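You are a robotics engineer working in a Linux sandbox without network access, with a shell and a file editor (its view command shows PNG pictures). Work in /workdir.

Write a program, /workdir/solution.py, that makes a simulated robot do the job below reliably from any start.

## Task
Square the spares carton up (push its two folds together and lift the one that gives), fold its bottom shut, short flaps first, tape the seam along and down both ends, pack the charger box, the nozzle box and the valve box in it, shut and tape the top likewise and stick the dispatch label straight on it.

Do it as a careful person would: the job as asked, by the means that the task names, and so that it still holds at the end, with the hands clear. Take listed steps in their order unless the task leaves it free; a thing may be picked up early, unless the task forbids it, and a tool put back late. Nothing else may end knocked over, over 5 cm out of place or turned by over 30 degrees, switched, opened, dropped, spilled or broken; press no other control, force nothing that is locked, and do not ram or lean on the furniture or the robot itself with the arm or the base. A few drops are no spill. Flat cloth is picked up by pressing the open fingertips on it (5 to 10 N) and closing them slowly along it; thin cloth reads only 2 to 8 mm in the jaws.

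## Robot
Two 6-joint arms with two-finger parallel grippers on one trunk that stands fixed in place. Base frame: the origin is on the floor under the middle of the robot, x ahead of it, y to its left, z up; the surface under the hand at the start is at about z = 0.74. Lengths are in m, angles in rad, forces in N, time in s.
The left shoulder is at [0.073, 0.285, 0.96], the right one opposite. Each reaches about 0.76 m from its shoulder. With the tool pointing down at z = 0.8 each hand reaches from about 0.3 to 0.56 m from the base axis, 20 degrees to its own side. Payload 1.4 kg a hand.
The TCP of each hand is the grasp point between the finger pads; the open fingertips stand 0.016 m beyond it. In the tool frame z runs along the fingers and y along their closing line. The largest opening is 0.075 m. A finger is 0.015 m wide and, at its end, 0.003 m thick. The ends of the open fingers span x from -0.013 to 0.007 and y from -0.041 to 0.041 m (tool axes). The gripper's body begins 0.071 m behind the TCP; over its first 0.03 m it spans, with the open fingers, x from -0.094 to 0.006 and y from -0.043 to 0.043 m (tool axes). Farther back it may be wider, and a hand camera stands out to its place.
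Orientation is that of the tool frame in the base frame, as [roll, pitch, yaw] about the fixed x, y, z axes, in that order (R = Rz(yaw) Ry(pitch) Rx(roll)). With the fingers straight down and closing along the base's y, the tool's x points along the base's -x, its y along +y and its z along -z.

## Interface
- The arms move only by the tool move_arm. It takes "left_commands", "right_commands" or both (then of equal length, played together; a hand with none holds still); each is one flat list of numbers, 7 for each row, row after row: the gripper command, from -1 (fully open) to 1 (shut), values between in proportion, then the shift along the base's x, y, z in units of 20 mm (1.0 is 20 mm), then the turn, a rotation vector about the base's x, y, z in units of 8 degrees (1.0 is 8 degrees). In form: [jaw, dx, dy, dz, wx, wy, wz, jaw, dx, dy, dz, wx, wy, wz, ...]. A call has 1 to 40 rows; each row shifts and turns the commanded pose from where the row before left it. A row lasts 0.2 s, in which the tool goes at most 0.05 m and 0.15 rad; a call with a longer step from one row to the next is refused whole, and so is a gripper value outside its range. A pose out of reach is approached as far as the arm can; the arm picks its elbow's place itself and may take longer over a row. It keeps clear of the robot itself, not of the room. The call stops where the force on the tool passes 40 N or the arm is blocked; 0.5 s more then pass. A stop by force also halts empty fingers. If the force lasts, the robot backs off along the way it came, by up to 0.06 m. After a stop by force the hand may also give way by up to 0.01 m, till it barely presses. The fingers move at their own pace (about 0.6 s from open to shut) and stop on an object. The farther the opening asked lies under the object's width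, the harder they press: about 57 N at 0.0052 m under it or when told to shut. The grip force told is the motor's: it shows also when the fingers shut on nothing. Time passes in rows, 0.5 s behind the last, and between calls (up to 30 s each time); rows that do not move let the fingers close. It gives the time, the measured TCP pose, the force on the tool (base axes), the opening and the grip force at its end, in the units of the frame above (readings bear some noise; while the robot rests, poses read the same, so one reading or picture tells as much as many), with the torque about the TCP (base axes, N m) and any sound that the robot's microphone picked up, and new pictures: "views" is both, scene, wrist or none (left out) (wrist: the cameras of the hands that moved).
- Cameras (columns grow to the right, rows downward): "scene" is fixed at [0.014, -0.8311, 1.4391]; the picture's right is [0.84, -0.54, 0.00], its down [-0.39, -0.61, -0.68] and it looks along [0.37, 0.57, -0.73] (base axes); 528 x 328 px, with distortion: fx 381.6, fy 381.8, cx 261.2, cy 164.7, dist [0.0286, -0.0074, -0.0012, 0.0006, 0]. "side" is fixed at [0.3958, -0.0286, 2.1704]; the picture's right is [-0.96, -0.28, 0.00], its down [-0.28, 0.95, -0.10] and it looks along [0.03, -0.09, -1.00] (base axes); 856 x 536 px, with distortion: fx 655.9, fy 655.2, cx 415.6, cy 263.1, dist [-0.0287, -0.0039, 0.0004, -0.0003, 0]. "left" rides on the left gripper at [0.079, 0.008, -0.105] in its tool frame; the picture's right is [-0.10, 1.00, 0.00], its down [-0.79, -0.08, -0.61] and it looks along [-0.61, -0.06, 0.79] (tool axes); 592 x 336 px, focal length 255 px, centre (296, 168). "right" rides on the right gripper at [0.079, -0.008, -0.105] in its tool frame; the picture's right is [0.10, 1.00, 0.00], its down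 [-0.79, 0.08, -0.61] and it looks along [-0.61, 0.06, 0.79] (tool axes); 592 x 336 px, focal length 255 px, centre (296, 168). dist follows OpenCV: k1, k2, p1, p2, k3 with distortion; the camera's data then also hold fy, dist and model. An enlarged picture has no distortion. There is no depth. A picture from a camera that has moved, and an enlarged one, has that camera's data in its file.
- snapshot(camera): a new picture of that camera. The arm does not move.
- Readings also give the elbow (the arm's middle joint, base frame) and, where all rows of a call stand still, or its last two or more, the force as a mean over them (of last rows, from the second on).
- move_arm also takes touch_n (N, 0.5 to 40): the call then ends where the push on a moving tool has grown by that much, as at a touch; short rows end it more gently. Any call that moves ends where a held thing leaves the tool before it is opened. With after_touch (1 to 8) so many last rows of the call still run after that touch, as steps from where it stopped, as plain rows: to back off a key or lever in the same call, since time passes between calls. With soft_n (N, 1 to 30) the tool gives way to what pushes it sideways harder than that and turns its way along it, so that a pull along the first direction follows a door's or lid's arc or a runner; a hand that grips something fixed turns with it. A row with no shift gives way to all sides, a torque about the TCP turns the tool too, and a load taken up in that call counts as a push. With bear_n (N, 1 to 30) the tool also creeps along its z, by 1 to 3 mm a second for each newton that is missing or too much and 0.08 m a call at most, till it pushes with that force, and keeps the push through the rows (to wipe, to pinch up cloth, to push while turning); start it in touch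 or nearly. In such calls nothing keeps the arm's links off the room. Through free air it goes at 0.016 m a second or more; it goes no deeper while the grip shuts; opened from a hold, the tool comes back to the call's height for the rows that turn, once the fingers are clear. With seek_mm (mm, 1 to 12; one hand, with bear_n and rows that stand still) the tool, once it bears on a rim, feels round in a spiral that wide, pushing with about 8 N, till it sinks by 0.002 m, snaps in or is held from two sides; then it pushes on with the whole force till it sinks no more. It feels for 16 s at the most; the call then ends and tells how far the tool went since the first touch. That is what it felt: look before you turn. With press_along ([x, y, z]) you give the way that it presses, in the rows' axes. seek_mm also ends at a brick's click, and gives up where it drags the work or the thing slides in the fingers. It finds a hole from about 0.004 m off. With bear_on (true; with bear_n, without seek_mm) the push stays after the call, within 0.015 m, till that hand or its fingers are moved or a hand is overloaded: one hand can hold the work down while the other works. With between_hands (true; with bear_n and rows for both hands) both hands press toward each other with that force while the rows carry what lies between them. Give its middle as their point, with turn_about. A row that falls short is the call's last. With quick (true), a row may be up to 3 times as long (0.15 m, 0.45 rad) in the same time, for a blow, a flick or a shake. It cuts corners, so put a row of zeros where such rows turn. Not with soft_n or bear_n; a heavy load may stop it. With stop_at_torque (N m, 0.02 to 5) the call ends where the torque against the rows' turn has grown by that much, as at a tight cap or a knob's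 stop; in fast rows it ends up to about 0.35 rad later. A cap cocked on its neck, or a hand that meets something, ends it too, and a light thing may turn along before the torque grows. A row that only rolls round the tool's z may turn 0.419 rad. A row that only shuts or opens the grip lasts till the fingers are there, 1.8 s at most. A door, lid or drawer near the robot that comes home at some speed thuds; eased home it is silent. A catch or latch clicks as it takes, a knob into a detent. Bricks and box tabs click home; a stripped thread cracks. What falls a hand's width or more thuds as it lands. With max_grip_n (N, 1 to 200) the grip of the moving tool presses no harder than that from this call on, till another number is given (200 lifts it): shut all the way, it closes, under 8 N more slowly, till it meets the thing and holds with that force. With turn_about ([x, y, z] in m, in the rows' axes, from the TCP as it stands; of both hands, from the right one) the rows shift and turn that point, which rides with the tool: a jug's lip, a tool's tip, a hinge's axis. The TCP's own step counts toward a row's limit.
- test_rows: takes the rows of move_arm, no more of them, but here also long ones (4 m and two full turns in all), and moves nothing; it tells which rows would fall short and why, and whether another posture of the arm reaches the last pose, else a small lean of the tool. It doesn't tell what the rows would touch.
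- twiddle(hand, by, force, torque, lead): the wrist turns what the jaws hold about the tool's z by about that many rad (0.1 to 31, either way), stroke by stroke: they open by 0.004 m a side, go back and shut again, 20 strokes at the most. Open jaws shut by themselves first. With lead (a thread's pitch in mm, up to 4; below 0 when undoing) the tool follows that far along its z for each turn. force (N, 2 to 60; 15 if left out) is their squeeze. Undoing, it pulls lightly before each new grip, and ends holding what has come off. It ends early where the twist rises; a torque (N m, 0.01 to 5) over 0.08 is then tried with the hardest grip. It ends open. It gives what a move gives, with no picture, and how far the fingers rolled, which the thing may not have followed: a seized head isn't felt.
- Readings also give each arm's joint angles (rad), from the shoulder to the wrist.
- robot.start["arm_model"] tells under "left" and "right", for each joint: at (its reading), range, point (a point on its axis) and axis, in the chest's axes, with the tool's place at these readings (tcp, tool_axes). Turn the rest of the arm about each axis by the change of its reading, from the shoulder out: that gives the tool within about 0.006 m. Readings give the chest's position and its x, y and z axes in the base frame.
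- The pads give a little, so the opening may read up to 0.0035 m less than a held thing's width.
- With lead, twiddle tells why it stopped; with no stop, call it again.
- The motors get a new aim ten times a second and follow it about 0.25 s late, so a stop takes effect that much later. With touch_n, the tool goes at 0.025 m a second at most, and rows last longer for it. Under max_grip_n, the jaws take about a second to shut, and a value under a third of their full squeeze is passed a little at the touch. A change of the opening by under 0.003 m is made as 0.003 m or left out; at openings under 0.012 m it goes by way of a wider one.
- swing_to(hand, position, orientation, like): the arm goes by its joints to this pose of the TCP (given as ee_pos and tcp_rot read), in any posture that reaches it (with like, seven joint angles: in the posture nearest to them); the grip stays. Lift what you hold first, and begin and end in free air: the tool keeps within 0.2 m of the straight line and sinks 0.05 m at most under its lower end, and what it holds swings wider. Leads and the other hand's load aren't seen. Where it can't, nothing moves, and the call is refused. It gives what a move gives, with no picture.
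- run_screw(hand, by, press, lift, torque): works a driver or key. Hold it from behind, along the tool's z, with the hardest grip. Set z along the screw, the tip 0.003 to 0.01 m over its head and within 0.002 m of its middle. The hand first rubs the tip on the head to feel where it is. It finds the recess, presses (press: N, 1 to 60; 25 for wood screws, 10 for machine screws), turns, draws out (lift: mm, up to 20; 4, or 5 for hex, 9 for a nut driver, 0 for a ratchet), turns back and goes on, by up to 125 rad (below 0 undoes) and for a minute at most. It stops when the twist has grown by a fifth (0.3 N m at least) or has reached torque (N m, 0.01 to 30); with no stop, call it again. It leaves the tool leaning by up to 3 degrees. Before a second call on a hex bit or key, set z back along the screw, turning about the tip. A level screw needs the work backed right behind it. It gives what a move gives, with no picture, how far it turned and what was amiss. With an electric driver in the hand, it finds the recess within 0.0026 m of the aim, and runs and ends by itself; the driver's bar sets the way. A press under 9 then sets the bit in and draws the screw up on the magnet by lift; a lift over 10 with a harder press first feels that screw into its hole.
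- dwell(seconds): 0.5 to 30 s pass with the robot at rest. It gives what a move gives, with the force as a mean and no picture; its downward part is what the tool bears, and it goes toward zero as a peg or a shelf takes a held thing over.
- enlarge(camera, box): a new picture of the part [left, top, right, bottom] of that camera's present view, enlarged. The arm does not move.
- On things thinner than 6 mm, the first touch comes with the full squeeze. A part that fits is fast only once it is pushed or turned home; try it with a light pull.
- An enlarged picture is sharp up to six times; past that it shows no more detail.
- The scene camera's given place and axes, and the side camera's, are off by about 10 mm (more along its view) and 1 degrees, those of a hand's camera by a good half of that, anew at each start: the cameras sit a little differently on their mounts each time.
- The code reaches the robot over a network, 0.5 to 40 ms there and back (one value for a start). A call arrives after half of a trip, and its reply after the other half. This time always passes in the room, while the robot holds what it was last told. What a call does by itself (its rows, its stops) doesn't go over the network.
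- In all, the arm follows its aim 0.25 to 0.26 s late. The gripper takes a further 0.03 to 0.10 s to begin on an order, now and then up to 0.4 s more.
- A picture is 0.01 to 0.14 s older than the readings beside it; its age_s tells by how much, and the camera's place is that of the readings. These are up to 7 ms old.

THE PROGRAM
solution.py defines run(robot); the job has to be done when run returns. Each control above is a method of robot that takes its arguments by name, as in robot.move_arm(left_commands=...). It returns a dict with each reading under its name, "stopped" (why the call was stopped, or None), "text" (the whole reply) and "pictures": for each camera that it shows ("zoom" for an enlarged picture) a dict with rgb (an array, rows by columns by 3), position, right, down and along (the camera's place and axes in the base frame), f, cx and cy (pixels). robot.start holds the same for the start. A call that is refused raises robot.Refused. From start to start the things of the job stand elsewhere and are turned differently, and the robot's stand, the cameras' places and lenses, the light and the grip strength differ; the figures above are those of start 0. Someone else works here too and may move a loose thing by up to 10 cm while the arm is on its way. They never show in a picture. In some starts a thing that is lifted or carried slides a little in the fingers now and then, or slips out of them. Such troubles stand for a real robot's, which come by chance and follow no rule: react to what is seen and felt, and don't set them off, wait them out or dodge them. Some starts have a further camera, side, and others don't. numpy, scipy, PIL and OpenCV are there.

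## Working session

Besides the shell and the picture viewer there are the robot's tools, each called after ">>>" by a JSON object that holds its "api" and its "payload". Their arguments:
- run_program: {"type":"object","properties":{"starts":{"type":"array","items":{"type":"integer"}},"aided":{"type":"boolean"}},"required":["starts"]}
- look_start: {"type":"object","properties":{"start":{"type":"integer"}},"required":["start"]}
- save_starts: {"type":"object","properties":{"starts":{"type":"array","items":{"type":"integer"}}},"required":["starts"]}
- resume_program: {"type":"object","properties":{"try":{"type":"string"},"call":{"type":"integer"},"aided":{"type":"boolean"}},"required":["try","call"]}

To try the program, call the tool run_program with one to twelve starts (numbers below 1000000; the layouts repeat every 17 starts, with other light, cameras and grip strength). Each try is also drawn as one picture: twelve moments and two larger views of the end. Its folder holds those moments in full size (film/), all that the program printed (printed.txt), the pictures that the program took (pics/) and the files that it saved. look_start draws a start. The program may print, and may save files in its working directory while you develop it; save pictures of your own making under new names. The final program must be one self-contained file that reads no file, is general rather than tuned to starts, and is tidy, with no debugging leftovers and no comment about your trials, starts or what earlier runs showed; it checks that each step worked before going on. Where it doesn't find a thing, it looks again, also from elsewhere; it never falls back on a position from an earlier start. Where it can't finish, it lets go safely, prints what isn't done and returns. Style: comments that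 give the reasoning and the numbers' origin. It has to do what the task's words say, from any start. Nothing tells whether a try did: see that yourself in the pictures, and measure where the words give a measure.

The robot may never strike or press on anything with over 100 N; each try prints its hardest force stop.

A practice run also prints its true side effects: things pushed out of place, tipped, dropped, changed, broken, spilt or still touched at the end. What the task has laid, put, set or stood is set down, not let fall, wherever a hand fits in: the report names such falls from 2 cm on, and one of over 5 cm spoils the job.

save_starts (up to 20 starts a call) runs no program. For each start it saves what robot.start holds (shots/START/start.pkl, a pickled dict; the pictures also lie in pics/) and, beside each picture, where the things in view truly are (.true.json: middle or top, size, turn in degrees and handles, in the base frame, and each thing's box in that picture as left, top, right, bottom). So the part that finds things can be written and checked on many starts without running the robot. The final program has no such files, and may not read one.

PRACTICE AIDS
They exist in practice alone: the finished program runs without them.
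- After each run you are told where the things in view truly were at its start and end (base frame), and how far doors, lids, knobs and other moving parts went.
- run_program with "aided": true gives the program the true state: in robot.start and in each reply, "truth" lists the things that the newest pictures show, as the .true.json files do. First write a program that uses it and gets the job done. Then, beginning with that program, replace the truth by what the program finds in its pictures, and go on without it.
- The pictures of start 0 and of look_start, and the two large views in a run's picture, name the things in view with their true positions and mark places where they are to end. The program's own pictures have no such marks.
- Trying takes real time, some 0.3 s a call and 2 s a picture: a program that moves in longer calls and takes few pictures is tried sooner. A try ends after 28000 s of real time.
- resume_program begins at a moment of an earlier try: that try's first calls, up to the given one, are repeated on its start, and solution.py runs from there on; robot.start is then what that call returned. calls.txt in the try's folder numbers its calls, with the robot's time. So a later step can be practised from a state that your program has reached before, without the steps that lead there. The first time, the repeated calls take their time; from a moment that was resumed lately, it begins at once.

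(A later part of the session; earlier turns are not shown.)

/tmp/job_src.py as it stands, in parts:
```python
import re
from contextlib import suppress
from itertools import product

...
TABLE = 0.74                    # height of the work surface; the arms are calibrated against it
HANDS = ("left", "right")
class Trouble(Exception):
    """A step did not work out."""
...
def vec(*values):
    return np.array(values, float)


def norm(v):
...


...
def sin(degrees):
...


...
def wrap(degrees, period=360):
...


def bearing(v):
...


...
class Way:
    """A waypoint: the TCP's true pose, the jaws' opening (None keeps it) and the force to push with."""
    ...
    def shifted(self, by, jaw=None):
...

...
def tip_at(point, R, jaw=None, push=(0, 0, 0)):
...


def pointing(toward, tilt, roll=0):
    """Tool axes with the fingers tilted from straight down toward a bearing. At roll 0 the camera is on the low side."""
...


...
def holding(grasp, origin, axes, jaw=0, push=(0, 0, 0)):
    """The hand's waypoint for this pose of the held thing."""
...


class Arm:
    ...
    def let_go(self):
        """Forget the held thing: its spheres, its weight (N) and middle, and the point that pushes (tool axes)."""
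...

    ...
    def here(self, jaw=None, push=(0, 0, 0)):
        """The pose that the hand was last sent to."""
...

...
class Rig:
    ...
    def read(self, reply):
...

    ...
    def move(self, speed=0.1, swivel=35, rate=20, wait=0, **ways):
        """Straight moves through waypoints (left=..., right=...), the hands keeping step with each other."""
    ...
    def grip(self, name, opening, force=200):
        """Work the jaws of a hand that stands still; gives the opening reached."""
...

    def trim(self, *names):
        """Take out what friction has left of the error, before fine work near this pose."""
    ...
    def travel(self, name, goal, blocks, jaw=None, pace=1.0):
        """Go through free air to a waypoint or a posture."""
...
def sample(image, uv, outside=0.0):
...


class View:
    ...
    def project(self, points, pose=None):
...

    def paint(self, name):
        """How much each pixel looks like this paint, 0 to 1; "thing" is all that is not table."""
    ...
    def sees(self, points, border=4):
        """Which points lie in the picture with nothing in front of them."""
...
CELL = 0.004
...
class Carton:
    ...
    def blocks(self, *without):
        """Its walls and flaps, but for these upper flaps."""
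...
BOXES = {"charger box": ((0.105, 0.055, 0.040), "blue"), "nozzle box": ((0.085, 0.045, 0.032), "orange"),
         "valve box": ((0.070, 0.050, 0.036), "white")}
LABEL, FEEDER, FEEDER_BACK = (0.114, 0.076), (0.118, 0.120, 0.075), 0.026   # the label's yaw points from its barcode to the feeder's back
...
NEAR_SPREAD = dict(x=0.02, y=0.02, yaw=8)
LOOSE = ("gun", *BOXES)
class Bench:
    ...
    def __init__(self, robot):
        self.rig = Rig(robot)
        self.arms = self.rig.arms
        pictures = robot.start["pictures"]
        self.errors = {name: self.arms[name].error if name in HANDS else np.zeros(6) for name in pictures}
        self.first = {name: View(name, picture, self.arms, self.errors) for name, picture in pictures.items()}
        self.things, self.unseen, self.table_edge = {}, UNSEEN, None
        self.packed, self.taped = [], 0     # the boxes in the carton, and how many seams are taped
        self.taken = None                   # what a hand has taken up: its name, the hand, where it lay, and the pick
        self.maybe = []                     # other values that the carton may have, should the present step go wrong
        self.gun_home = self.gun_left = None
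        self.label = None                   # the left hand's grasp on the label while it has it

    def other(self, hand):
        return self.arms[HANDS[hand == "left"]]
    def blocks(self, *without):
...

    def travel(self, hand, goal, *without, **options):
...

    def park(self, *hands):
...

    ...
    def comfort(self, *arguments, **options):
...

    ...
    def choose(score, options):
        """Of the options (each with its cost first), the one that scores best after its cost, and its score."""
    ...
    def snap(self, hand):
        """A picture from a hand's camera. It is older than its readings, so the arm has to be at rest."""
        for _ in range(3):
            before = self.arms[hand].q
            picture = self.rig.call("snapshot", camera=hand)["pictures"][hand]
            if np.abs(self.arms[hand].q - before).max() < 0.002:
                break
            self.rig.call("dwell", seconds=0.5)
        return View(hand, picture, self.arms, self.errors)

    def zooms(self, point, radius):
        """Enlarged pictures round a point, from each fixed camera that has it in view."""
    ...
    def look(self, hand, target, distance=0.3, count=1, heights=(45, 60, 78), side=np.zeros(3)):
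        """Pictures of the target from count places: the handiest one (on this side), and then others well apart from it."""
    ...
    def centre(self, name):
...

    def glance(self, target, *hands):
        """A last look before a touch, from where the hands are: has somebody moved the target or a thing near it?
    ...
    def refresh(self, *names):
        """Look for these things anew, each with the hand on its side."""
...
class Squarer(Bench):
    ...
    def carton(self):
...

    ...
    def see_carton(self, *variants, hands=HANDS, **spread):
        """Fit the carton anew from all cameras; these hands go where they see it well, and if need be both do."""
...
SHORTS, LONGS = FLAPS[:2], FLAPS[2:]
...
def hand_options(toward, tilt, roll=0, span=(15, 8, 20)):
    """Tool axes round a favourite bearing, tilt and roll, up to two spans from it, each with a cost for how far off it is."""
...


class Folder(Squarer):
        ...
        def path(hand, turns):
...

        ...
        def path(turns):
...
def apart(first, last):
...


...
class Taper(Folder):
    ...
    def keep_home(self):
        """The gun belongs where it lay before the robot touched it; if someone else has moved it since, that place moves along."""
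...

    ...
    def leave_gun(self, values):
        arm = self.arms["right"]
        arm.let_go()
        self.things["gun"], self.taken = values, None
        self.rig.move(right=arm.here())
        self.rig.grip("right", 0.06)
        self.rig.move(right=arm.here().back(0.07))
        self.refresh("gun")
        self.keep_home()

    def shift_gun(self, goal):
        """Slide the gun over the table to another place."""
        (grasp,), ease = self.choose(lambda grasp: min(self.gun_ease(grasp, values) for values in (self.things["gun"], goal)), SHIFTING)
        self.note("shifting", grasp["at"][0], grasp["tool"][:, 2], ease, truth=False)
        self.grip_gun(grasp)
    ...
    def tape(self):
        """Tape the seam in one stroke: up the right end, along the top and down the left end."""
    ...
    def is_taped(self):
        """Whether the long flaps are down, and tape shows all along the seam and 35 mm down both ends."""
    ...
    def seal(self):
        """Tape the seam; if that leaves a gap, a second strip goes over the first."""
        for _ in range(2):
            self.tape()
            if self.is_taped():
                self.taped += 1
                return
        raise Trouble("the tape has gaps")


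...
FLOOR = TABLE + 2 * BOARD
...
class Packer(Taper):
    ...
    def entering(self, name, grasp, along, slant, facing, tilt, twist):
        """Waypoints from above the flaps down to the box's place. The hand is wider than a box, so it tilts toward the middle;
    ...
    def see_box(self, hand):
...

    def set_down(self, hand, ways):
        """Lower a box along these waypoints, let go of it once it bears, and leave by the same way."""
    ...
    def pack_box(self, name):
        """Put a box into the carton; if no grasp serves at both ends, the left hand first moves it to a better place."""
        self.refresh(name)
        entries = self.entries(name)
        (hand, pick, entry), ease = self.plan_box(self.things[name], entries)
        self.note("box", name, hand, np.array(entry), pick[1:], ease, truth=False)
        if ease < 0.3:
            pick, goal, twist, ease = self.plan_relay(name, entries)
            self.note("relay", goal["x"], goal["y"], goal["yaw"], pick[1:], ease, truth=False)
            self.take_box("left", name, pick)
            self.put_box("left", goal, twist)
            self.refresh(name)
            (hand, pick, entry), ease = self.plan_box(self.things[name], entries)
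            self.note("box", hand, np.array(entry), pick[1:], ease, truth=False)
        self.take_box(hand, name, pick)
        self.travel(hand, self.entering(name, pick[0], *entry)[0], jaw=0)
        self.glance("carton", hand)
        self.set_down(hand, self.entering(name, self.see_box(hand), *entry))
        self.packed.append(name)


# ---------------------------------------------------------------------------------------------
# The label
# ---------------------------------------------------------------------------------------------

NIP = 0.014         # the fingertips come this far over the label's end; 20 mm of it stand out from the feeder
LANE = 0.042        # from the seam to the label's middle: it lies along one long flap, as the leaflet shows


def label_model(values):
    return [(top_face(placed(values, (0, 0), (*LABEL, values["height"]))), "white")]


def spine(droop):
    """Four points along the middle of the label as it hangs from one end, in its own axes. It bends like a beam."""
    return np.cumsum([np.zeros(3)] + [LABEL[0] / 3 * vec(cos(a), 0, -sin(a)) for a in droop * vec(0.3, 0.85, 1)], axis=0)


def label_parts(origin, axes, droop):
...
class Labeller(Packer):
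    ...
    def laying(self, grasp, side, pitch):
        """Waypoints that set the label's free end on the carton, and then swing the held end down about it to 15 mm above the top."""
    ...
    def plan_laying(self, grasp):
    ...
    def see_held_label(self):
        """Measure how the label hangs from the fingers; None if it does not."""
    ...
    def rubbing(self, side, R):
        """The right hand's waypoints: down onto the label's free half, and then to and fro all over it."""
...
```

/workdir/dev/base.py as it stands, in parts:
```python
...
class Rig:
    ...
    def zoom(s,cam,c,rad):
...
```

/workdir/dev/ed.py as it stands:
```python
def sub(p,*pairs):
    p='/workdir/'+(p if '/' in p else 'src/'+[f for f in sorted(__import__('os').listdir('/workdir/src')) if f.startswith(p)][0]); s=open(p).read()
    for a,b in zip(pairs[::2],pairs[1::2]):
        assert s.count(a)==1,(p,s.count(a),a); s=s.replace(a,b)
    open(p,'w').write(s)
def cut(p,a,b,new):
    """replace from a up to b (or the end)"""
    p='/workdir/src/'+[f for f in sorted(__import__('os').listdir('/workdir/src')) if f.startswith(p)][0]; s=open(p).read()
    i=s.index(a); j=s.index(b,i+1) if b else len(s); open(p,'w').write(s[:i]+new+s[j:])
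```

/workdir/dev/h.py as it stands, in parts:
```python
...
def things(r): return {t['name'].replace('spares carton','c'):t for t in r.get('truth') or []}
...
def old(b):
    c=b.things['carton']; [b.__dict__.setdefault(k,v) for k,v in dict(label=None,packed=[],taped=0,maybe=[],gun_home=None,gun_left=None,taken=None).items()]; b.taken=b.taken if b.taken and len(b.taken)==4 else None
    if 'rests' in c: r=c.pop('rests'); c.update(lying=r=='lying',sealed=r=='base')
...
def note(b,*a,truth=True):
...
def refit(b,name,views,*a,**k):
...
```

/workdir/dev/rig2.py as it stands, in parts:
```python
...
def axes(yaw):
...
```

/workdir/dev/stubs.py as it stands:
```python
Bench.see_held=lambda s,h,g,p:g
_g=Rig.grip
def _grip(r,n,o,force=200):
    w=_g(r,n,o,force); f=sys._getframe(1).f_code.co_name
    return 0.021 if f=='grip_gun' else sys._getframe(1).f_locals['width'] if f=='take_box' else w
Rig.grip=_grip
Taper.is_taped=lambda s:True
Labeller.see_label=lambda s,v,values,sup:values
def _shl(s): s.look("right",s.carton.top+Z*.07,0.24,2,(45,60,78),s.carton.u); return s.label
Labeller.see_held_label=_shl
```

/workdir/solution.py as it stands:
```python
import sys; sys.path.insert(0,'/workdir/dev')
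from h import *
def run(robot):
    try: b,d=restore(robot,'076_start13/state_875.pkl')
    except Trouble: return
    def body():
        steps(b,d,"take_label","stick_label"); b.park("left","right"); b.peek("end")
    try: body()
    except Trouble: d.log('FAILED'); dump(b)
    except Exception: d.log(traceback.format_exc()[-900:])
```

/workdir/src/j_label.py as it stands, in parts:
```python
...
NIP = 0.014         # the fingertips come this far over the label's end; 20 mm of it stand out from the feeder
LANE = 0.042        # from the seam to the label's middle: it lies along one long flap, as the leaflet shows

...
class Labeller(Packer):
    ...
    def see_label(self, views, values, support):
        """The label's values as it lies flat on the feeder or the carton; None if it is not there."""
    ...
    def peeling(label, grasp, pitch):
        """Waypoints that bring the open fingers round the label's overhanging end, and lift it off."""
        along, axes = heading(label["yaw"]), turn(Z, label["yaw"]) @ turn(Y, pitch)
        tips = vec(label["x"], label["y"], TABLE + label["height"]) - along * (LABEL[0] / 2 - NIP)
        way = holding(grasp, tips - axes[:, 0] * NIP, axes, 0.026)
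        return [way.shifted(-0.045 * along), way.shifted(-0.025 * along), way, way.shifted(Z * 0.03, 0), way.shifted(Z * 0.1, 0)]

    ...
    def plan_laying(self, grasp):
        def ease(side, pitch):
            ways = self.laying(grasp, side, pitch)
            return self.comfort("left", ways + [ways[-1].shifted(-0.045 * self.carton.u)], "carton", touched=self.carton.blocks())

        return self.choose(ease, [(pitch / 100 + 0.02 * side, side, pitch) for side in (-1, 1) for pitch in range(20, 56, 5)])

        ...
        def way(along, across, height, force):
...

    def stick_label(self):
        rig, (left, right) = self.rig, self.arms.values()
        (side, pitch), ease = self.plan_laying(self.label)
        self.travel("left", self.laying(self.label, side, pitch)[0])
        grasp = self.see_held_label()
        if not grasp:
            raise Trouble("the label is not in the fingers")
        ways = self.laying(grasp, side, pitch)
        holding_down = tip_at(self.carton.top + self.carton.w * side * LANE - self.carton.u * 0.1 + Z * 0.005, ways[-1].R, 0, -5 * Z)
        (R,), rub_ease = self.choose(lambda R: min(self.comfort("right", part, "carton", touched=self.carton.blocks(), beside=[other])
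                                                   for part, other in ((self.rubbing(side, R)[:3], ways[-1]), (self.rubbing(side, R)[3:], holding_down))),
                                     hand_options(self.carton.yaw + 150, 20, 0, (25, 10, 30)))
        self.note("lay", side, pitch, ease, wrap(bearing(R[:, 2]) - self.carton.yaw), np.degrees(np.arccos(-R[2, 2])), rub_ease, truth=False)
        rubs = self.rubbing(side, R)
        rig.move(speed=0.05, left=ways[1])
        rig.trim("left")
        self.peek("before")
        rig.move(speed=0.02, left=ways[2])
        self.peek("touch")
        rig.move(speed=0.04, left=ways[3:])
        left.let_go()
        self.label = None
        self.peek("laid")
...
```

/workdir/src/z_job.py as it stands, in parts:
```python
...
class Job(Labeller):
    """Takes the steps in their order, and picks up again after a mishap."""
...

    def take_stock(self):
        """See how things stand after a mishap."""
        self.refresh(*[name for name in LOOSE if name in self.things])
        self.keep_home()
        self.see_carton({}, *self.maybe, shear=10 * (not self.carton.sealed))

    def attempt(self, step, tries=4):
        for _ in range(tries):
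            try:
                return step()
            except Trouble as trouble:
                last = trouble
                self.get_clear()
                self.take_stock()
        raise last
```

```bash
cd /workdir; python - <<'E'
import sys; sys.path.insert(0,'dev')
from ed import *
cut('j',"    def stick_label(self):","        rig.move(speed=0.05, left=ways[1])",'''    def steadying(self, side, R):
        """The left fingertips on the top, beyond the label's end."""
        return tip_at(self.carton.top + self.carton.w * side * LANE - self.carton.u * 0.1 + Z * 0.005, R, 0, -5 * Z)

    def plan_rubbing(self, side, last):
        """The right hand's axes for rubbing, while the left hand is at its last waypoint and then steadies the carton."""
        def ease(R):
            ways = self.rubbing(side, R)
            return min(self.comfort("right", part, "carton", touched=self.carton.blocks(), beside=[other])
                       for part, other in ((ways[:3], last), (ways[3:], self.steadying(side, last.R))))

        return self.choose(ease, hand_options(self.carton.yaw + 150, 20, 0, (25, 10, 30)))

    def stick_label(self):
        rig, (left, right) = self.rig, self.arms.values()
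        cargo, left.cargo = left.cargo, left.cargo[:0]      # in these plans the label is meant to touch
        (side, pitch), ease = self.plan_laying(self.label)
        (R,), rub_ease = self.plan_rubbing(side, self.laying(self.label, side, pitch)[-1])
        left.cargo = cargo
        self.note("lay", side, pitch, ease, wrap(bearing(R[:, 2]) - self.carton.yaw), np.degrees(np.arccos(-R[2, 2])), rub_ease, truth=False)
        self.travel("left", self.laying(self.label, side, pitch)[0])
        grasp = self.see_held_label()
        if not grasp:
            raise Trouble("the label is not in the fingers")
        ways, rubs = self.laying(grasp, side, pitch), self.rubbing(side, R)
        holding_down = self.steadying(side, ways[-1].R)
''')
E
python dev/dry.py
```

```text
[878 0s] peel [ 1.  0. -0.] [-0.  1. -0.] 15 1.0 |  |
[886 0s] DONE take_label
[886 0s] lay 1 25 1.0 125.0 20.0 1.0 |  |
[902 0s] DONE stick_label
[902 0s] cpu 3
sim 82
```

>>> {"api": "resume_program", "payload": {"try": "076_start13", "call": 875, "aided": true}}

```text
start 13: the program ran to its end; ended at 1116 s after 60 calls; force stops 0; side effects: none; picture: runs/078_start13/film.png
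truly, at the start (base frame, m): spares carton middle [0.416, -0.183, 0.742], turned -78.0 degrees; charger box middle [0.542, 0.272, 0.76], turned 33.0 degrees; spares carton inside top [0.373, -0.193, 0.828], turned -78.0 degrees; nozzle box middle [0.34, 0.076, 0.756], turned -5.0 degrees; valve box middle [0.349, 0.194, 0.758], turned 171.0 degrees; dispatch label middle [0.598, 0.122, 0.815], turned -84.0 degrees; spares carton left bottom flap middle [0.321, -0.168, 0.749], turned to 0.0 degrees (shut 90.0, open 0.0); spares carton front bottom flap middle [0.325, -0.203, 0.742], turned to 0.0 degrees (shut 90.0, open 0.0); spares carton left wall middle [0.409, -0.149, 0.749], turned to 2.0 degrees (shut 90.0, open 0.0); spares carton left top flap middle [0.497, -0.13, 0.749], turned to 0.0 degrees (shut 90.0, open 0.0); spares carton back bottom flap middle [0.36, -0.369, 0.752], turned to 0.0 degrees (shut 90.0, open 0.0); spares carton front top flap middle [0.508, -0.164, 0.742], turned to 0.0 degrees (shut 90.0, open 0.0); spares carton back wall middle [0.452, -0.349, 0.752], turned to 178.0 degrees (shut 90.0, open 0.0); spares carton right bottom flap middle [0.371, -0.403, 0.745], turned to -0.0 degrees (shut 90.0, open 0.0); spares carton right wall middle [0.459, -0.384, 0.745], turned to 2.0 degrees (shut 90.0, open 0.0); spares carton back top flap middle [0.543, -0.33, 0.752], turned to 0.0 degrees (shut 90.0, open 0.0)
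truly, at the end (base frame, m): spares carton middle [0.476, -0.175, 0.792], turned -64.0 degrees; dispatch label middle [0.438, -0.199, 0.845], turned -153.0 degrees; spares carton back top flap middle [0.361, -0.235, 0.843], turned to 90.1 degrees (shut 90.0, open 0.0); spares carton back wall middle [0.322, -0.254, 0.792], turned to 90.9 degrees (shut 90.0, open 0.0); spares carton right top flap middle [0.433, -0.285, 0.839], turned to 89.8 degrees (shut 90.0, open 0.0); spares carton left top flap middle [0.365, -0.143, 0.833], turned to 98.6 degrees (shut 90.0, open 0.0); spares carton front top flap middle [0.438, -0.194, 0.843], turned to 90.0 degrees (shut 90.0, open 0.0); spares carton right wall middle [0.453, -0.324, 0.792], turned to 89.1 degrees (shut 90.0, open 0.0); spares carton left wall middle [0.345, -0.105, 0.792], turned to 89.1 degrees (shut 90.0, open 0.0); spares carton right bottom flap middle [0.433, -0.285, 0.745], turned to 89.7 degrees (shut 90.0, open 0.0)
truly, parts that move: spares carton left bottom flap turns from 90 (shut) to 0 (open) degrees: 0 at the start, 0 to 0 on the way, 0 at the end; spares carton front bottom flap turns from 90 (shut) to 0 (open) degrees: 0 at the start, 0 to 0 on the way, 0 at the end; spares carton left wall turns from 90 (shut) to 0 (open) degrees: 2 at the start, 2 to 89.1 on the way, 89.1 at the end; spares carton left top flap turns from 90 (shut) to 0 (open) degrees: 0 at the start, 0 to 98.6 on the way, 98.6 at the end; spares carton back bottom flap turns from 90 (shut) to 0 (open) degrees: 0 at the start, 0 to 90 on the way, 90 at the end; spares carton front top flap turns from 90 (shut) to 0 (open) degrees: 0 at the start, 0 to 90 on the way, 90 at the end; spares carton back wall turns from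 90 (shut) to 0 (open) degrees: 178 at the start, 90.9 to 178 on the way, 90.9 at the end; spares carton right bottom flap turns from 90 (shut) to 0 (open) degrees: -0 at the start, -0 to 89.7 on the way, 89.7 at the end
```

```bash
cd /workdir; cat runs/078_start13/log.txt; ls runs/078_start13/pics/*.png | tail -16 | xargs -n1 basename | tr '\n' ' '
```

```text
[883 1036s] take_label feeder x 0.588 y 0.126 yaw 6 (0.43 207) | fee -9,4,0(0.43 207)
[883 1036s] label [0.588 0.126 5.88  0.074] 0.946 123 |  |
[883 1036s] peel [ 1.  0. -0.] [-0.  1. -0.] 15 1.0 |  |
[888 1047s] glance feeder x 0.593 y 0.121 yaw 6 (0.58 149) | fee -4,-1,-0(0.58 149)
[894 1056s] DONE take_label
[894 1056s] lay 1 25 1.0 125.0 20.0 1.0 |  |
[902 1068s] glance carton left end 96 right end 84 near 89 far 86 x 0.393 y -0.216 yaw -64 shear 90 sealed 1 (0.68 262) | sh 89 b -,-,-,- t 99,90,90,90 wall(0.476,-0.175,0.792) yaw -64 tilt 90
[904 1068s] hangs [ 0.005 -0.001  0.001] [ 0.27   0.609 -0.301] 13.853 0.81 149 |  |
[908 1072s] before [0.444, -0.207, 0.898] -153.0 38 [0.865, 0.93] 0 wall(0.476,-0.175,0.792) yaw -64 tilt 90 [ 2. -1.  5.] [-2. -1. -4.]
[911 1073s] touch [0.444, -0.206, 0.881] -153.0 38 [0.848, 0.913] 0 wall(0.476,-0.175,0.792) yaw -64 tilt 90 [ 2. -0.  3.] [-2. -1. -4.]
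[914 1075s] laid [0.438, -0.2, 0.855] -153.0 4 [0.845, 0.866] 0 wall(0.476,-0.175,0.792) yaw -64 tilt 90 [1. 1. 1.] [-2. -1. -4.]
[919 1084s] open [0.438, -0.199, 0.852] -153.0 8 [0.845, 0.86] 0 wall(0.476,-0.175,0.792) yaw -64 tilt 90 [1. 1. 2.] [-7. -4. -4.]
[922 1086s] off [0.438, -0.199, 0.848] -153.0 7 [0.845, 0.852] 0 wall(0.476,-0.175,0.792) yaw -64 tilt 90 [-0. -2. -2.] [-7. -4. -4.]
[926 1091s] stroke [0.438, -0.199, 0.845] -153.0 0 [0.845, 0.845] 0 wall(0.476,-0.175,0.792) yaw -64 tilt 90 [-2.  5. -3.] [  6. -19.  -3.]
[931 1104s] done [0.438, -0.199, 0.845] -153.0 0 [0.845, 0.845] 0 wall(0.476,-0.175,0.792) yaw -64 tilt 90 [ 2. -1.  5.] [ 2. -5. -4.]
[931 1104s] DONE stick_label
[931 1104s] cpu 5
[935 1116s] end [0.438, -0.199, 0.845] -153.0 0 [0.845, 0.845] 0 wall(0.476,-0.175,0.792) yaw -64 tilt 90 [ 2. -2.  1.] [-0. -0.  2.]
975_right.png 976_right.png 977_zoom.png 978_zoom.png 979_zoom.png 980_zoom.png 983_zoom.png 984_zoom.png 986_zoom.png 987_zoom.png 990_zoom.png 991_zoom.png 995_zoom.png 996_zoom.png 998_zoom.png 999_zoom.png 
```

```bash
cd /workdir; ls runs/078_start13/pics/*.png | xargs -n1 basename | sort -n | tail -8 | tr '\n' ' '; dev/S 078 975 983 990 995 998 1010
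```

```text
998_zoom.png 999_zoom.png 1002_zoom.png 1003_zoom.png 1007_zoom.png 1008_zoom.png 1011_zoom.png 1012_zoom.png Traceback (most recent call last):
  File "/workdir/dev/S", line 7, in <module>
    fs=fs[-int(a[0][1:]):] if a[0][0]=='-' else [glob.glob(d+f'/pics/{int(k):03d}_*.png')[0] if k.isdigit() else d+'/'+k for k in a]
                                                 ~~~~~~~~~~~~~~~~~~~~~~~~~~~~~~~~~~~~~~~~^^^
IndexError: list index out of range
```

```bash
cd /workdir; dev/S 078 975 983 990 995 998 1011
```

```text
['975_right.png', '983_zoom.png', '990_zoom.png', '995_zoom.png', '998_zoom.png', '1011_zoom.png']
```

View /workdir/pics/a.png

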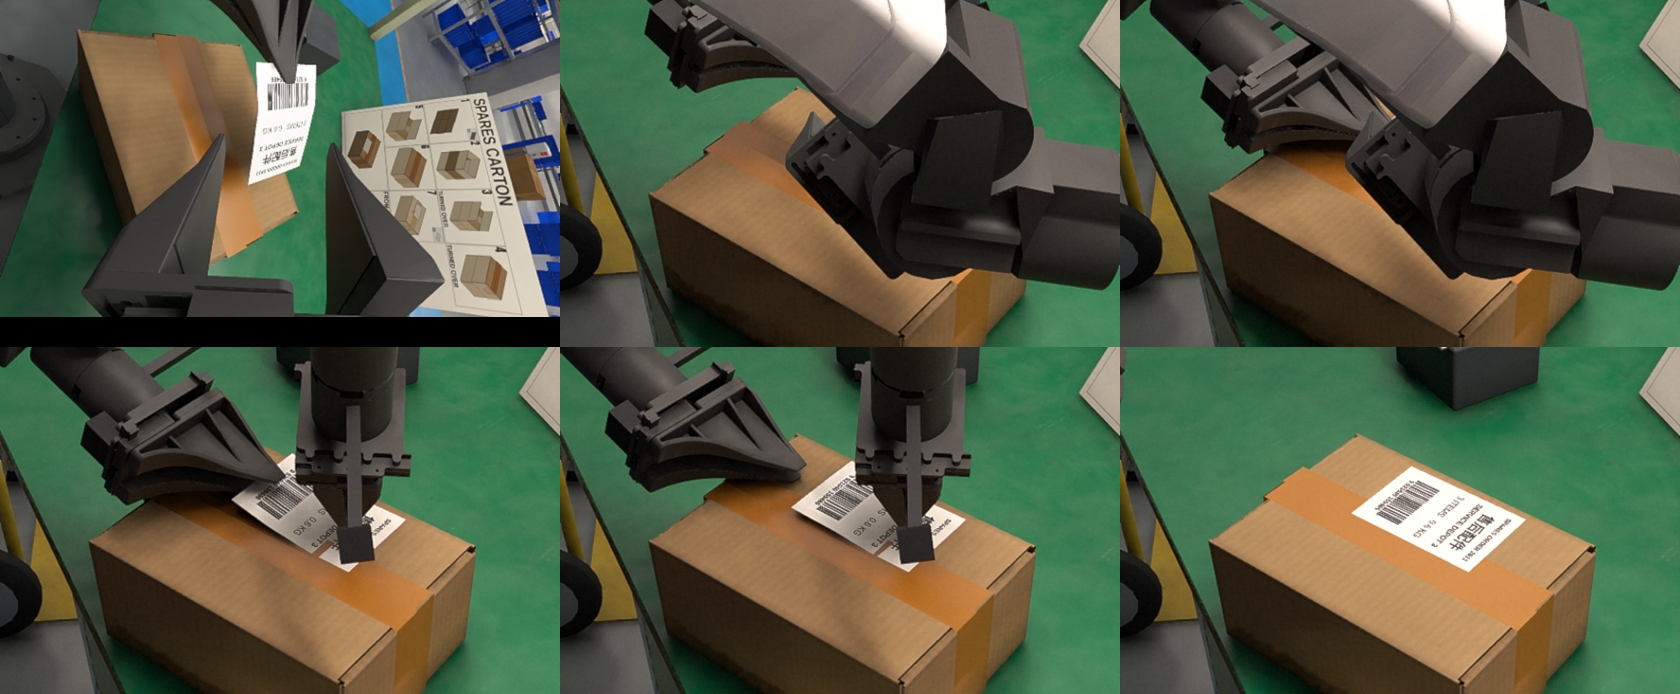

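```bash
cd /workdir; ls pics | head -50 | tr '\n' ' '; dev/R 078_start13/state_931 'b.park("left","right"); d.enlarge(camera="scene",box=[330,0,528,123])
v=b.look("right",leaflet_front(b.things["leaflet"]).centre,0.3,1,(10,25))
c=leaflet_front(b.things["leaflet"]).centre; uv=v[0].project(c); d.enlarge(camera="right",box=[int(x) for x in (max(uv[0]-190,0),0,min(uv[0]+190,592),300)])'; python dev/dry.py | tail -3
```

```text
a.png gun.png layouts.png s31.png s32.png scene_a.png sheet.png side_a.png side_b.png AttributeError: 'NoneType' object has no attribute 'project'

sim 17
```

```bash
cd /workdir; python - <<'E'
from PIL import Image
import glob,json,numpy as np
# find the earlier picture in which the leaflet is largest
best=[]
for f in glob.glob('runs/0[0-3]*/pics/*zoom.png'):
    im=np.asarray(Image.open(f).convert('RGB').resize((80,50))).astype(float); mx,mn=im.max(2),im.min(2)
    best.append((((mx-mn)/(mx+1)<.22)&(mx>130)).mean().round(2).item()); best[-1]=(best[-1],f)
print(sorted(best)[-5:])
E
```

```text
[(0.26, 'runs/025_start10/pics/142_zoom.png'), (0.26, 'runs/026_start10/pics/160_zoom.png'), (0.27, 'runs/025_start10/pics/160_zoom.png'), (0.28, 'runs/039_start0/pics/008_zoom.png'), (0.52, 'runs/002_start16/pics/001_zoom.png')]
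```

View /workdir/runs/002_start16/pics/001_zoom.png

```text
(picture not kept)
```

```bash
cd /workdir; python - <<'E'
import sys; sys.path.insert(0,'dev')
from ed import *
sub('j',"LANE = 0.042 ","LANE = 0.044 ","(pitch / 100 + 0.02 * side, side, pitch)","(pitch / 100 + 0.3 * (side < 0), side, pitch)")
sub('j',"way = holding(grasp, tips - axes[:, 0] * NIP, axes, 0.026)","way = holding(grasp, tips - axes[:, 0] * NIP, axes, 0.022 + pitch * 0.0004)")
E
dev/R 076_start13/state_875 'b.plan_peeling=lambda L:(label_grasp(0,90),60,b.comfort("left",b.peeling(L,label_grasp(0,90),60),"feeder"))
_g=b.rig.grip
def g(*a):
    b.zooms(b.arms["left"].tip(),.08); o=_g(*a); b.zooms(b.arms["left"].tip(),.08); d.log(d.T.get("dispatch label")); return o
b.rig.grip=g
b.take_label(); b.zooms(b.arms["left"].tip(),.12); d.log(d.T.get("dispatch label")); del b.rig.grip,b.plan_peeling; dump(b)
b.stick_label(); b.park("left","right"); b.peek("end")'; python dev/dry.py | grep -v name
```

```text
[878 0s] peel [ 1.  0. -0.] [-0.  1. -0.] 60 1.0 |  |
[885 0s] lay 1 25 1.0 125.0 20.0 1.0 |  |
sim 82
```

>>> {"api": "resume_program", "payload": {"try": "076_start13", "call": 875, "aided": true}}

```text
start 13: the program ran to its end; ended at 1114 s after 65 calls; force stops 0; side effects: none; picture: runs/079_start13/film.png
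truly, at the start (base frame, m): spares carton middle [0.416, -0.183, 0.742], turned -78.0 degrees; charger box middle [0.542, 0.272, 0.76], turned 33.0 degrees; spares carton inside top [0.373, -0.193, 0.828], turned -78.0 degrees; nozzle box middle [0.34, 0.076, 0.756], turned -5.0 degrees; valve box middle [0.349, 0.194, 0.758], turned 171.0 degrees; dispatch label middle [0.598, 0.122, 0.815], turned -84.0 degrees; spares carton left bottom flap middle [0.321, -0.168, 0.749], turned to 0.0 degrees (shut 90.0, open 0.0); spares carton front bottom flap middle [0.325, -0.203, 0.742], turned to 0.0 degrees (shut 90.0, open 0.0); spares carton left wall middle [0.409, -0.149, 0.749], turned to 2.0 degrees (shut 90.0, open 0.0); spares carton left top flap middle [0.497, -0.13, 0.749], turned to 0.0 degrees (shut 90.0, open 0.0); spares carton back bottom flap middle [0.36, -0.369, 0.752], turned to 0.0 degrees (shut 90.0, open 0.0); spares carton front top flap middle [0.508, -0.164, 0.742], turned to 0.0 degrees (shut 90.0, open 0.0); spares carton back wall middle [0.452, -0.349, 0.752], turned to 178.0 degrees (shut 90.0, open 0.0); spares carton right bottom flap middle [0.371, -0.403, 0.745], turned to -0.0 degrees (shut 90.0, open 0.0); spares carton right wall middle [0.459, -0.384, 0.745], turned to 2.0 degrees (shut 90.0, open 0.0); spares carton back top flap middle [0.543, -0.33, 0.752], turned to 0.0 degrees (shut 90.0, open 0.0)
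truly, at the end (base frame, m): spares carton middle [0.476, -0.175, 0.792], turned -64.0 degrees; dispatch label middle [0.441, -0.199, 0.845], turned -153.0 degrees; spares carton back top flap middle [0.361, -0.235, 0.843], turned to 90.1 degrees (shut 90.0, open 0.0); spares carton back wall middle [0.322, -0.254, 0.792], turned to 90.9 degrees (shut 90.0, open 0.0); spares carton right top flap middle [0.433, -0.285, 0.839], turned to 89.8 degrees (shut 90.0, open 0.0); spares carton left top flap middle [0.365, -0.143, 0.833], turned to 98.6 degrees (shut 90.0, open 0.0); spares carton front top flap middle [0.438, -0.194, 0.843], turned to 90.0 degrees (shut 90.0, open 0.0); spares carton right wall middle [0.453, -0.324, 0.792], turned to 89.1 degrees (shut 90.0, open 0.0); spares carton left wall middle [0.345, -0.105, 0.792], turned to 89.1 degrees (shut 90.0, open 0.0); spares carton right bottom flap middle [0.433, -0.285, 0.745], turned to 89.7 degrees (shut 90.0, open 0.0)
truly, parts that move: spares carton left bottom flap turns from 90 (shut) to 0 (open) degrees: 0 at the start, 0 to 0 on the way, 0 at the end; spares carton front bottom flap turns from 90 (shut) to 0 (open) degrees: 0 at the start, 0 to 0 on the way, 0 at the end; spares carton left wall turns from 90 (shut) to 0 (open) degrees: 2 at the start, 2 to 89.1 on the way, 89.1 at the end; spares carton left top flap turns from 90 (shut) to 0 (open) degrees: 0 at the start, 0 to 98.6 on the way, 98.6 at the end; spares carton back bottom flap turns from 90 (shut) to 0 (open) degrees: 0 at the start, 0 to 90 on the way, 90 at the end; spares carton front top flap turns from 90 (shut) to 0 (open) degrees: 0 at the start, 0 to 90 on the way, 90 at the end; spares carton back wall turns from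 90 (shut) to 0 (open) degrees: 178 at the start, 90.9 to 178 on the way, 90.9 at the end; spares carton right bottom flap turns from 90 (shut) to 0 (open) degrees: -0 at the start, -0 to 89.7 on the way, 89.7 at the end
```

```bash
cd /workdir; cut -c1-170 runs/079_start13/log.txt; ls runs/079_start13/pics/*.png | xargs -n1 basename | sort -n | tail -30 | head -12| tr '\n' ' '; P=$(ls runs/079_start13/pics/*zoom.png | xargs -n1 basename | sort -n | tail -26 | head -6 | cut -d_ -f1); dev/S 079 $P
```

```text
[883 1036s] take_label feeder x 0.588 y 0.126 yaw 6 (0.43 204) | fee -9,3,0(0.43 204)
[883 1036s] label [0.588 0.126 5.803 0.074] 0.939 124 |  |
[883 1036s] peel [ 1.  0. -0.] [-0.  1. -0.] 60 1.0 |  |
[887 1045s] glance feeder x 0.593 y 0.123 yaw 6 (0.48 124) | fee -5,1,0(0.48 124)
[896 1051s] {'name': 'dispatch label', 'centre': [0.606, 0.123, 0.831], 'size': [0.076, 0.114, 0.0], 'yaw': -83.0, 'tilt': 0, 'foot_top_z': [0.815, 0.848]}
[899 1054s] {'name': 'dispatch label', 'centre': [0.582, 0.124, 0.862], 'size': [0.076, 0.114, 0.0], 'yaw': -84.0, 'tilt': 55, 'foot_top_z': [0.815, 0.909]}
[899 1054s] lay 1 25 1.0 125.0 20.0 1.0 |  |
[907 1068s] glance carton left end 96 right end 84 near 89 far 86 x 0.393 y -0.217 yaw -64 shear 90 sealed 1 (0.65 256) | sh 89 b -,-,-,- t 99,90,90,90 wall(0.476,-0.175,
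[909 1068s] hangs [ 0.002 -0.003  0.006] [ 0.95   0.202 -0.26 ] 13.474 0.798 154 |  |
[913 1070s] before [0.443, -0.206, 0.893] -153.0 39 [0.86, 0.925] 0 wall(0.476,-0.175,0.792) yaw -64 tilt 90 [ 1.  0. -0.] [-0. -1. -3.]
[916 1072s] touch [0.444, -0.207, 0.88] -153.0 38 [0.848, 0.912] 0 wall(0.476,-0.175,0.792) yaw -64 tilt 90 [2. 0. 1.] [-0. -1. -3.]
[919 1074s] laid [0.441, -0.2, 0.855] -153.0 3 [0.845, 0.865] 0 wall(0.476,-0.175,0.792) yaw -64 tilt 90 [ 2.  1. -1.] [-1. -1. -3.]
[924 1082s] open [0.441, -0.199, 0.852] -153.0 6 [0.845, 0.859] 0 wall(0.476,-0.175,0.792) yaw -64 tilt 90 [ 2.  1. -0.] [-9. -2. -3.]
[927 1084s] off [0.441, -0.199, 0.846] -153.0 2 [0.845, 0.848] 0 wall(0.476,-0.175,0.792) yaw -64 tilt 90 [ 2. -0. -6.] [-9. -2. -3.]
[931 1089s] stroke [0.441, -0.199, 0.845] -153.0 0 [0.845, 0.845] 0 wall(0.476,-0.175,0.792) yaw -64 tilt 90 [ 0.  3. -3.] [  6. -20.  -3.]
[936 1102s] done [0.441, -0.199, 0.845] -153.0 0 [0.845, 0.845] 0 wall(0.476,-0.175,0.792) yaw -64 tilt 90 [ 4. -1.  2.] [ 2. -5. -1.]
[940 1114s] end [0.441, -0.199, 0.845] -153.0 0 [0.845, 0.845] 0 wall(0.476,-0.175,0.792) yaw -64 tilt 90 [1. 1. 1.] [ 0. -1.  1.]
963_zoom.png 968_zoom.png 969_zoom.png 971_zoom.png 972_zoom.png 974_zoom.png 975_zoom.png 978_right.png 980_right.png 981_right.png 982_zoom.png 983_zoom.png ['968_zoom.png', '969_zoom.png', '971_zoom.png', '972_zoom.png', '974_zoom.png', '975_zoom.png']
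```

View /workdir/pics/a.png

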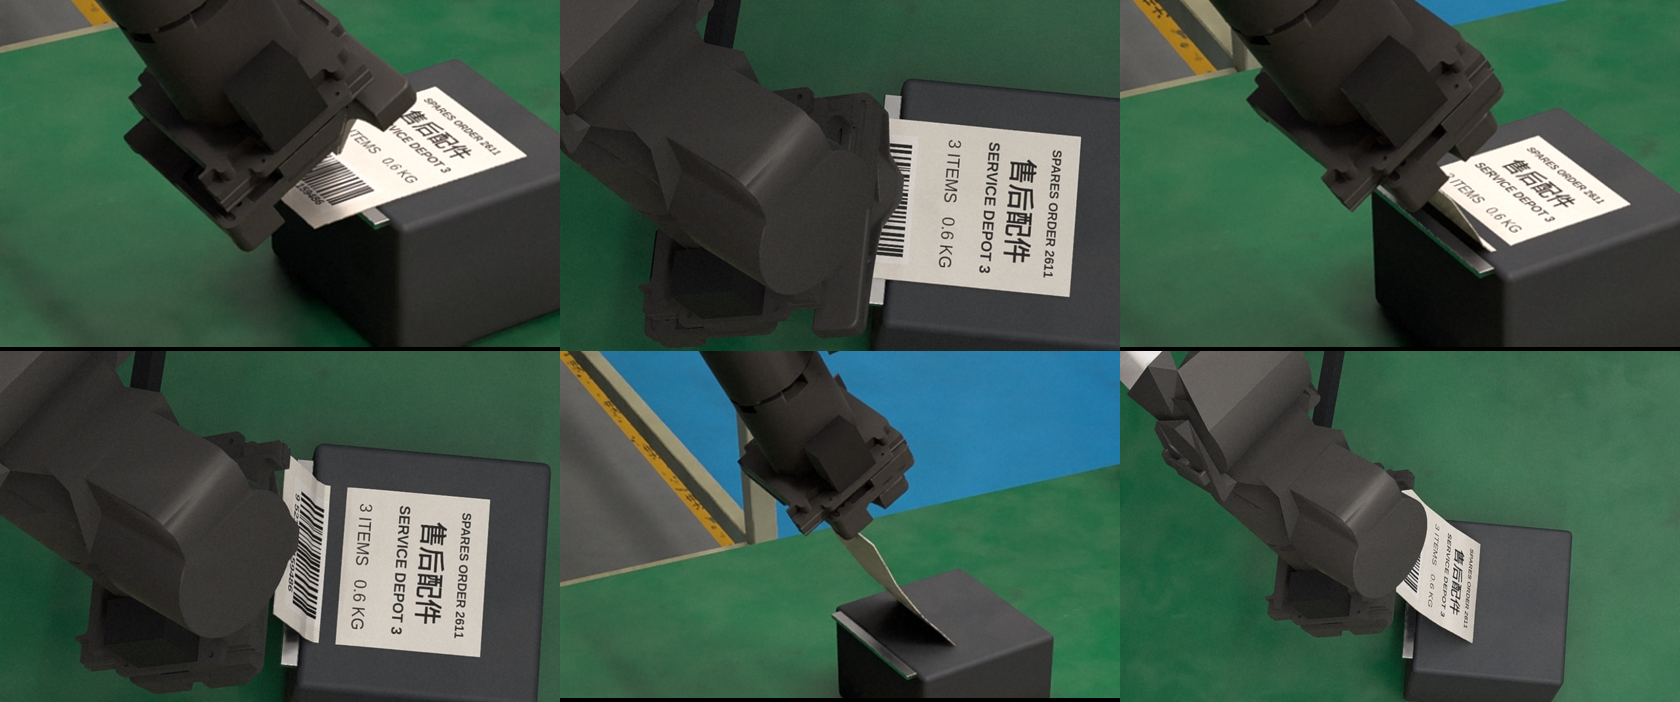

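```bash
cd /workdir; python - <<'E'
import sys; sys.path.insert(0,'dev')
from ed import *
sub('j',"way.shifted(Z * 0.03, 0), way.shifted(Z * 0.1, 0)]","way.shifted(Z * 0.03, 0), way.shifted(Z * (0.05 + LABEL[0] * sin(pitch + 10)), 0)]")
s=open('src/j_label.py').read()
i=s.index("        rig.move(speed=0.05, left=ways[1])")
s=s[:i]+'''        rig.move(speed=0.05, left=ways[1])
        rig.trim("left")
        left.let_go()
        self.label, self.stuck = None, side
        try:
            rig.move(speed=0.02, left=ways[2])
            rig.move(speed=0.04, left=ways[3:])
            self.travel("right", rubs[0])
            rig.move(speed=0.05, right=rubs[1:3])
        finally:        # the glue holds on the lower finger too, so that is drawn out along the label
            rig.grip("left", 0.013)
            rig.move(speed=0.03, left=left.here().shifted(-0.04 * self.carton.u))
        rig.move(speed=0.05, left=[Way(holding_down.p + Z * 0.01, holding_down.R, 0), holding_down])
        self.rub(rubs)

    def rub(self, ways):
        self.rig.move(speed=0.05, right=ways[3:])
        self.rig.move(**{hand: [arm.here(), arm.here().shifted(Z * 0.05)] for hand, arm in self.arms.items()})
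        self.rubbed = True

    def rub_again(self):
        """Rub the label down, if a mishap came between laying and rubbing it."""
        self.park(*HANDS)
        steadying = self.steadying(self.stuck, pointing(self.carton.yaw, 50))
        (R,), _ = self.plan_rubbing(self.stuck, steadying)
        ways = self.rubbing(self.stuck, R)
        self.travel("left", steadying.shifted(Z * 0.04))
        self.travel("right", ways[0])
        self.glance("carton", *HANDS)
        self.rig.move(speed=0.05, left=[steadying.shifted(Z * 0.01), steadying], right=ways[1:3])
        self.rub(ways)

    def label_angle(self):
        """How far the label on the top is turned from the seam; None if it does not show there."""
        self.park("left")
        x, y, z = self.carton.top + self.carton.w * self.stuck * LANE
        views = self.look("right", vec(x, y, z), 0.25, 2, (60, 78)) + self.zooms(vec(x, y, z), 0.2)
        self.refit("carton", views)
        label = self.see_label(views, dict(x=x, y=y, yaw=self.carton.yaw, height=z - TABLE), "carton")
        return label and wrap(label["yaw"] - self.carton.yaw, 180)
'''
open('src/j_label.py','w').write(s)
sub('e',"        self.label = None                   # the left hand's grasp on the label while it has it\n",
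"""        self.label = None                   # the left hand's grasp on the label while it has it
        self.stuck, self.rubbed = 0, False  # on which side of the seam the label lies, and whether it is rubbed down
""")
sub('i','''        self.set_down(hand, self.entering(name, self.see_box(hand), *entry))
        self.packed.append(name)
''','''        self.set_down(hand, self.entering(name, self.see_box(hand), *entry))
        self.things[name] = dict(name=name, **{key: self.carton.values[key] for key in NEAR_SPREAD})
        if not self.check_in(name, hand):
            raise Trouble(f"the {name} does not show in the carton")

    def check_in(self, name, hand="right"):
        """Look down into the carton; a box counts as packed if a quarter of its top's area shows there in its paint."""
        carton, (size, paint) = self.carton, BOXES[name]
        grid = np.stack(np.meshgrid(np.arange(-0.112, 0.113, CELL), np.arange(-0.076, 0.077, CELL), [0]), -1).reshape(-1, 3)
        points = vec(*carton.centre[:2], FLOOR + 0.04) + grid @ carton.axes.T
        for count in (1, 3):
            for view in self.look(hand, points.mean(0) + 0.03 * carton.u, 0.32, count, (70, 85)):
                view.screens = carton.blocks()
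                area = sample(view.paint(paint), view.project(points[view.sees(points)])).sum() * CELL ** 2
                self.note("inside", name, area / size[0] / size[1], truth=False)
                if area > 0.25 * size[0] * size[1]:
                    del self.things[name]
                    self.packed.append(name)
                    return True
        return False
''')
cut('z','    def take_stock(self):',None,'') if False else None
s=open('src/z_job.py').read()
s=s[:s.index('    def take_stock(self):')]+'''    def take_stock(self):
        """See how things stand after a mishap."""
        self.see_carton({}, *self.maybe, shear=10 * (not self.carton.sealed))
        for name in BOXES:
            if name in self.things and self.carton.sealed and not self.carton.lying and norm((self.centre(name) - self.carton.centre)[:2]) < 0.16:
                self.check_in(name)
        self.refresh(*[name for name in LOOSE if name in self.things])
        self.keep_home()

    def next_step(self):
        """What is to be done now, as things stand: the step and its arguments."""
        if self.unseen:
            return self.survey,
        carton = self.carton
        if carton.lying:
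            return self.square if carton.shear < 70 else self.stand_up,
        if self.taped == 1 and not carton.sealed:
            return self.lay_down,
        if self.taped == 1 and len(self.packed) < len(BOXES):
            return self.pack_box, next(name for name in BOXES if name not in self.packed)
        if self.taped < 2:
            return self.seal if min(carton.values[name] for name in LONGS) > 42 else self.shut,
        if not self.stuck:
            return self.stick_label if self.label else self.take_label,
        return None if self.rubbed else (self.rub_again,)

    def work(self, next_step):
        """Take steps till none is left. One that has been begun seven times will not work out any more."""
        begun = Counter()
        while step := next_step():
            key = step[0].__name__, *step[1:], self.taped
            begun[key] += 1
            if begun[key] > 6:
                return
            try:
                step[0](*step[1:])
                self.note("DONE", *key, truth=False)
            except Trouble as trouble:
                print(f"{key[0]}: {trouble}; looking again")
                for recovery in (self.get_clear, self.take_stock)[:1 if self.unseen else 2]:
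                    with suppress(Trouble):
                        recovery()

    def finish(self):
        """Check the label, put the gun straight and draw both hands back; gives what is not done."""
        angle, tidy = None, False
        with suppress(Trouble):
            angle = self.label_angle() if self.stuck else None
        self.gun_tidy = not self.gun_home
        self.work(lambda: None if self.gun_tidy else (self.tidy_gun,))
        for hand in HANDS * 2:
            with suppress(Trouble):
                self.park(hand)
        done = {"square the carton up": "carton" in self.things and self.carton.shear > 70, "shut and tape its bottom": self.taped > 0,
                **{"pack the " + name: name in self.packed for name in BOXES}, "shut and tape its top": self.taped > 1,
                "stick the label on straight": self.rubbed and angle is not None and abs(angle) < 5, "put the tape gun back": self.gun_tidy}
        return [what for what, is_done in done.items() if not is_done]


def run(robot):
    job = Job(robot)
    job.work(job.next_step)
    left_over = job.finish()
    print("Not done: " + "; ".join(left_over) if left_over else "The carton is packed, taped and labelled.")
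'''
s=s.replace("angle, tidy = None, False","angle = None")
open('src/z_job.py','w').write(s)
sub('a',"import re\n","import re\nfrom collections import Counter\n")
sub('h','''        for _ in range(3):
            self.refresh("gun")
            self.keep_home()
            off = apart(self.things["gun"], self.gun_home)
            if norm(off[:2]) < 0.02 and abs(off[2]) < 10:
                return
            self.shift_gun(self.gun_home)
        raise Trouble("the tape gun is not back in its place")
''','''        self.refresh("gun")
        self.keep_home()
        off = apart(self.things["gun"], self.gun_home)
        self.gun_tidy = norm(off[:2]) < 0.02 and abs(off[2]) < 10
        if not self.gun_tidy:
            self.shift_gun(self.gun_home)
''')
sub('h','''        """Tape the seam; if that leaves a gap, a second strip goes over the first."""
        for _ in range(2):
            self.tape()
            if self.is_taped():
                self.taped += 1
                return
        raise Trouble("the tape has gaps")
''','''        """Tape the seam; if that leaves a gap, the next strip will go over this one."""
        self.tape()
        if not self.is_taped():
            raise Trouble("the tape has gaps")
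        self.taped += 1
''')
E
sed -i 's/dict(label=None,packed/dict(stuck=0,rubbed=False,label=None,packed/' dev/h.py; cat dev/M dev/T dev/U; cat dev/ed.py
```

```text
#!/bin/bash
/workdir/dev/L ${1:-.} ${2:-70} ${3:-190} | sed -E 's/wall\(([-0-9.]+),([-0-9.]+),0.87.\)/\1,\2/; s/miss//g; s/felt//g; s/ (left|right) end / /g; s/\[ +/[/g; s/  +/ /g; s/^\[([0-9]+) [0-9]+s\] \. \|/./'
#!/bin/bash
/workdir/dev/M ${1:-.} 400 ${3:-200} | grep -v "heard: rip'" | sed -E 's/^\[([0-9]+) [0-9]+s\]/\1/; s/\| \| l/l/; s/\. / /g; s/\.\]/]/g' | tail -n ${2:-60}
#!/bin/bash
/workdir/dev/T ${1:-.} ${2:-60} ${3:-220} | sed -E 's/sh [0-9]+ b [-0-9,.]+ t /t /; s/wall\(([-0-9.]+),([-0-9.]+),0.79.\)/\1,\2/'
def sub(p,*pairs):
    p='/workdir/'+(p if '/' in p else 'src/'+[f for f in sorted(__import__('os').listdir('/workdir/src')) if f.startswith(p)][0]); s=open(p).read()
    for a,b in zip(pairs[::2],pairs[1::2]):
        assert s.count(a)==1,(p,s.count(a),a); s=s.replace(a,b)
    open(p,'w').write(s)
def cut(p,a,b,new):
    """replace from a up to b (or the end)"""
    p='/workdir/src/'+[f for f in sorted(__import__('os').listdir('/workdir/src')) if f.startswith(p)][0]; s=open(p).read()
    i=s.index(a); j=s.index(b,i+1) if b else len(s); open(p,'w').write(s[:i]+new+s[j:])
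```

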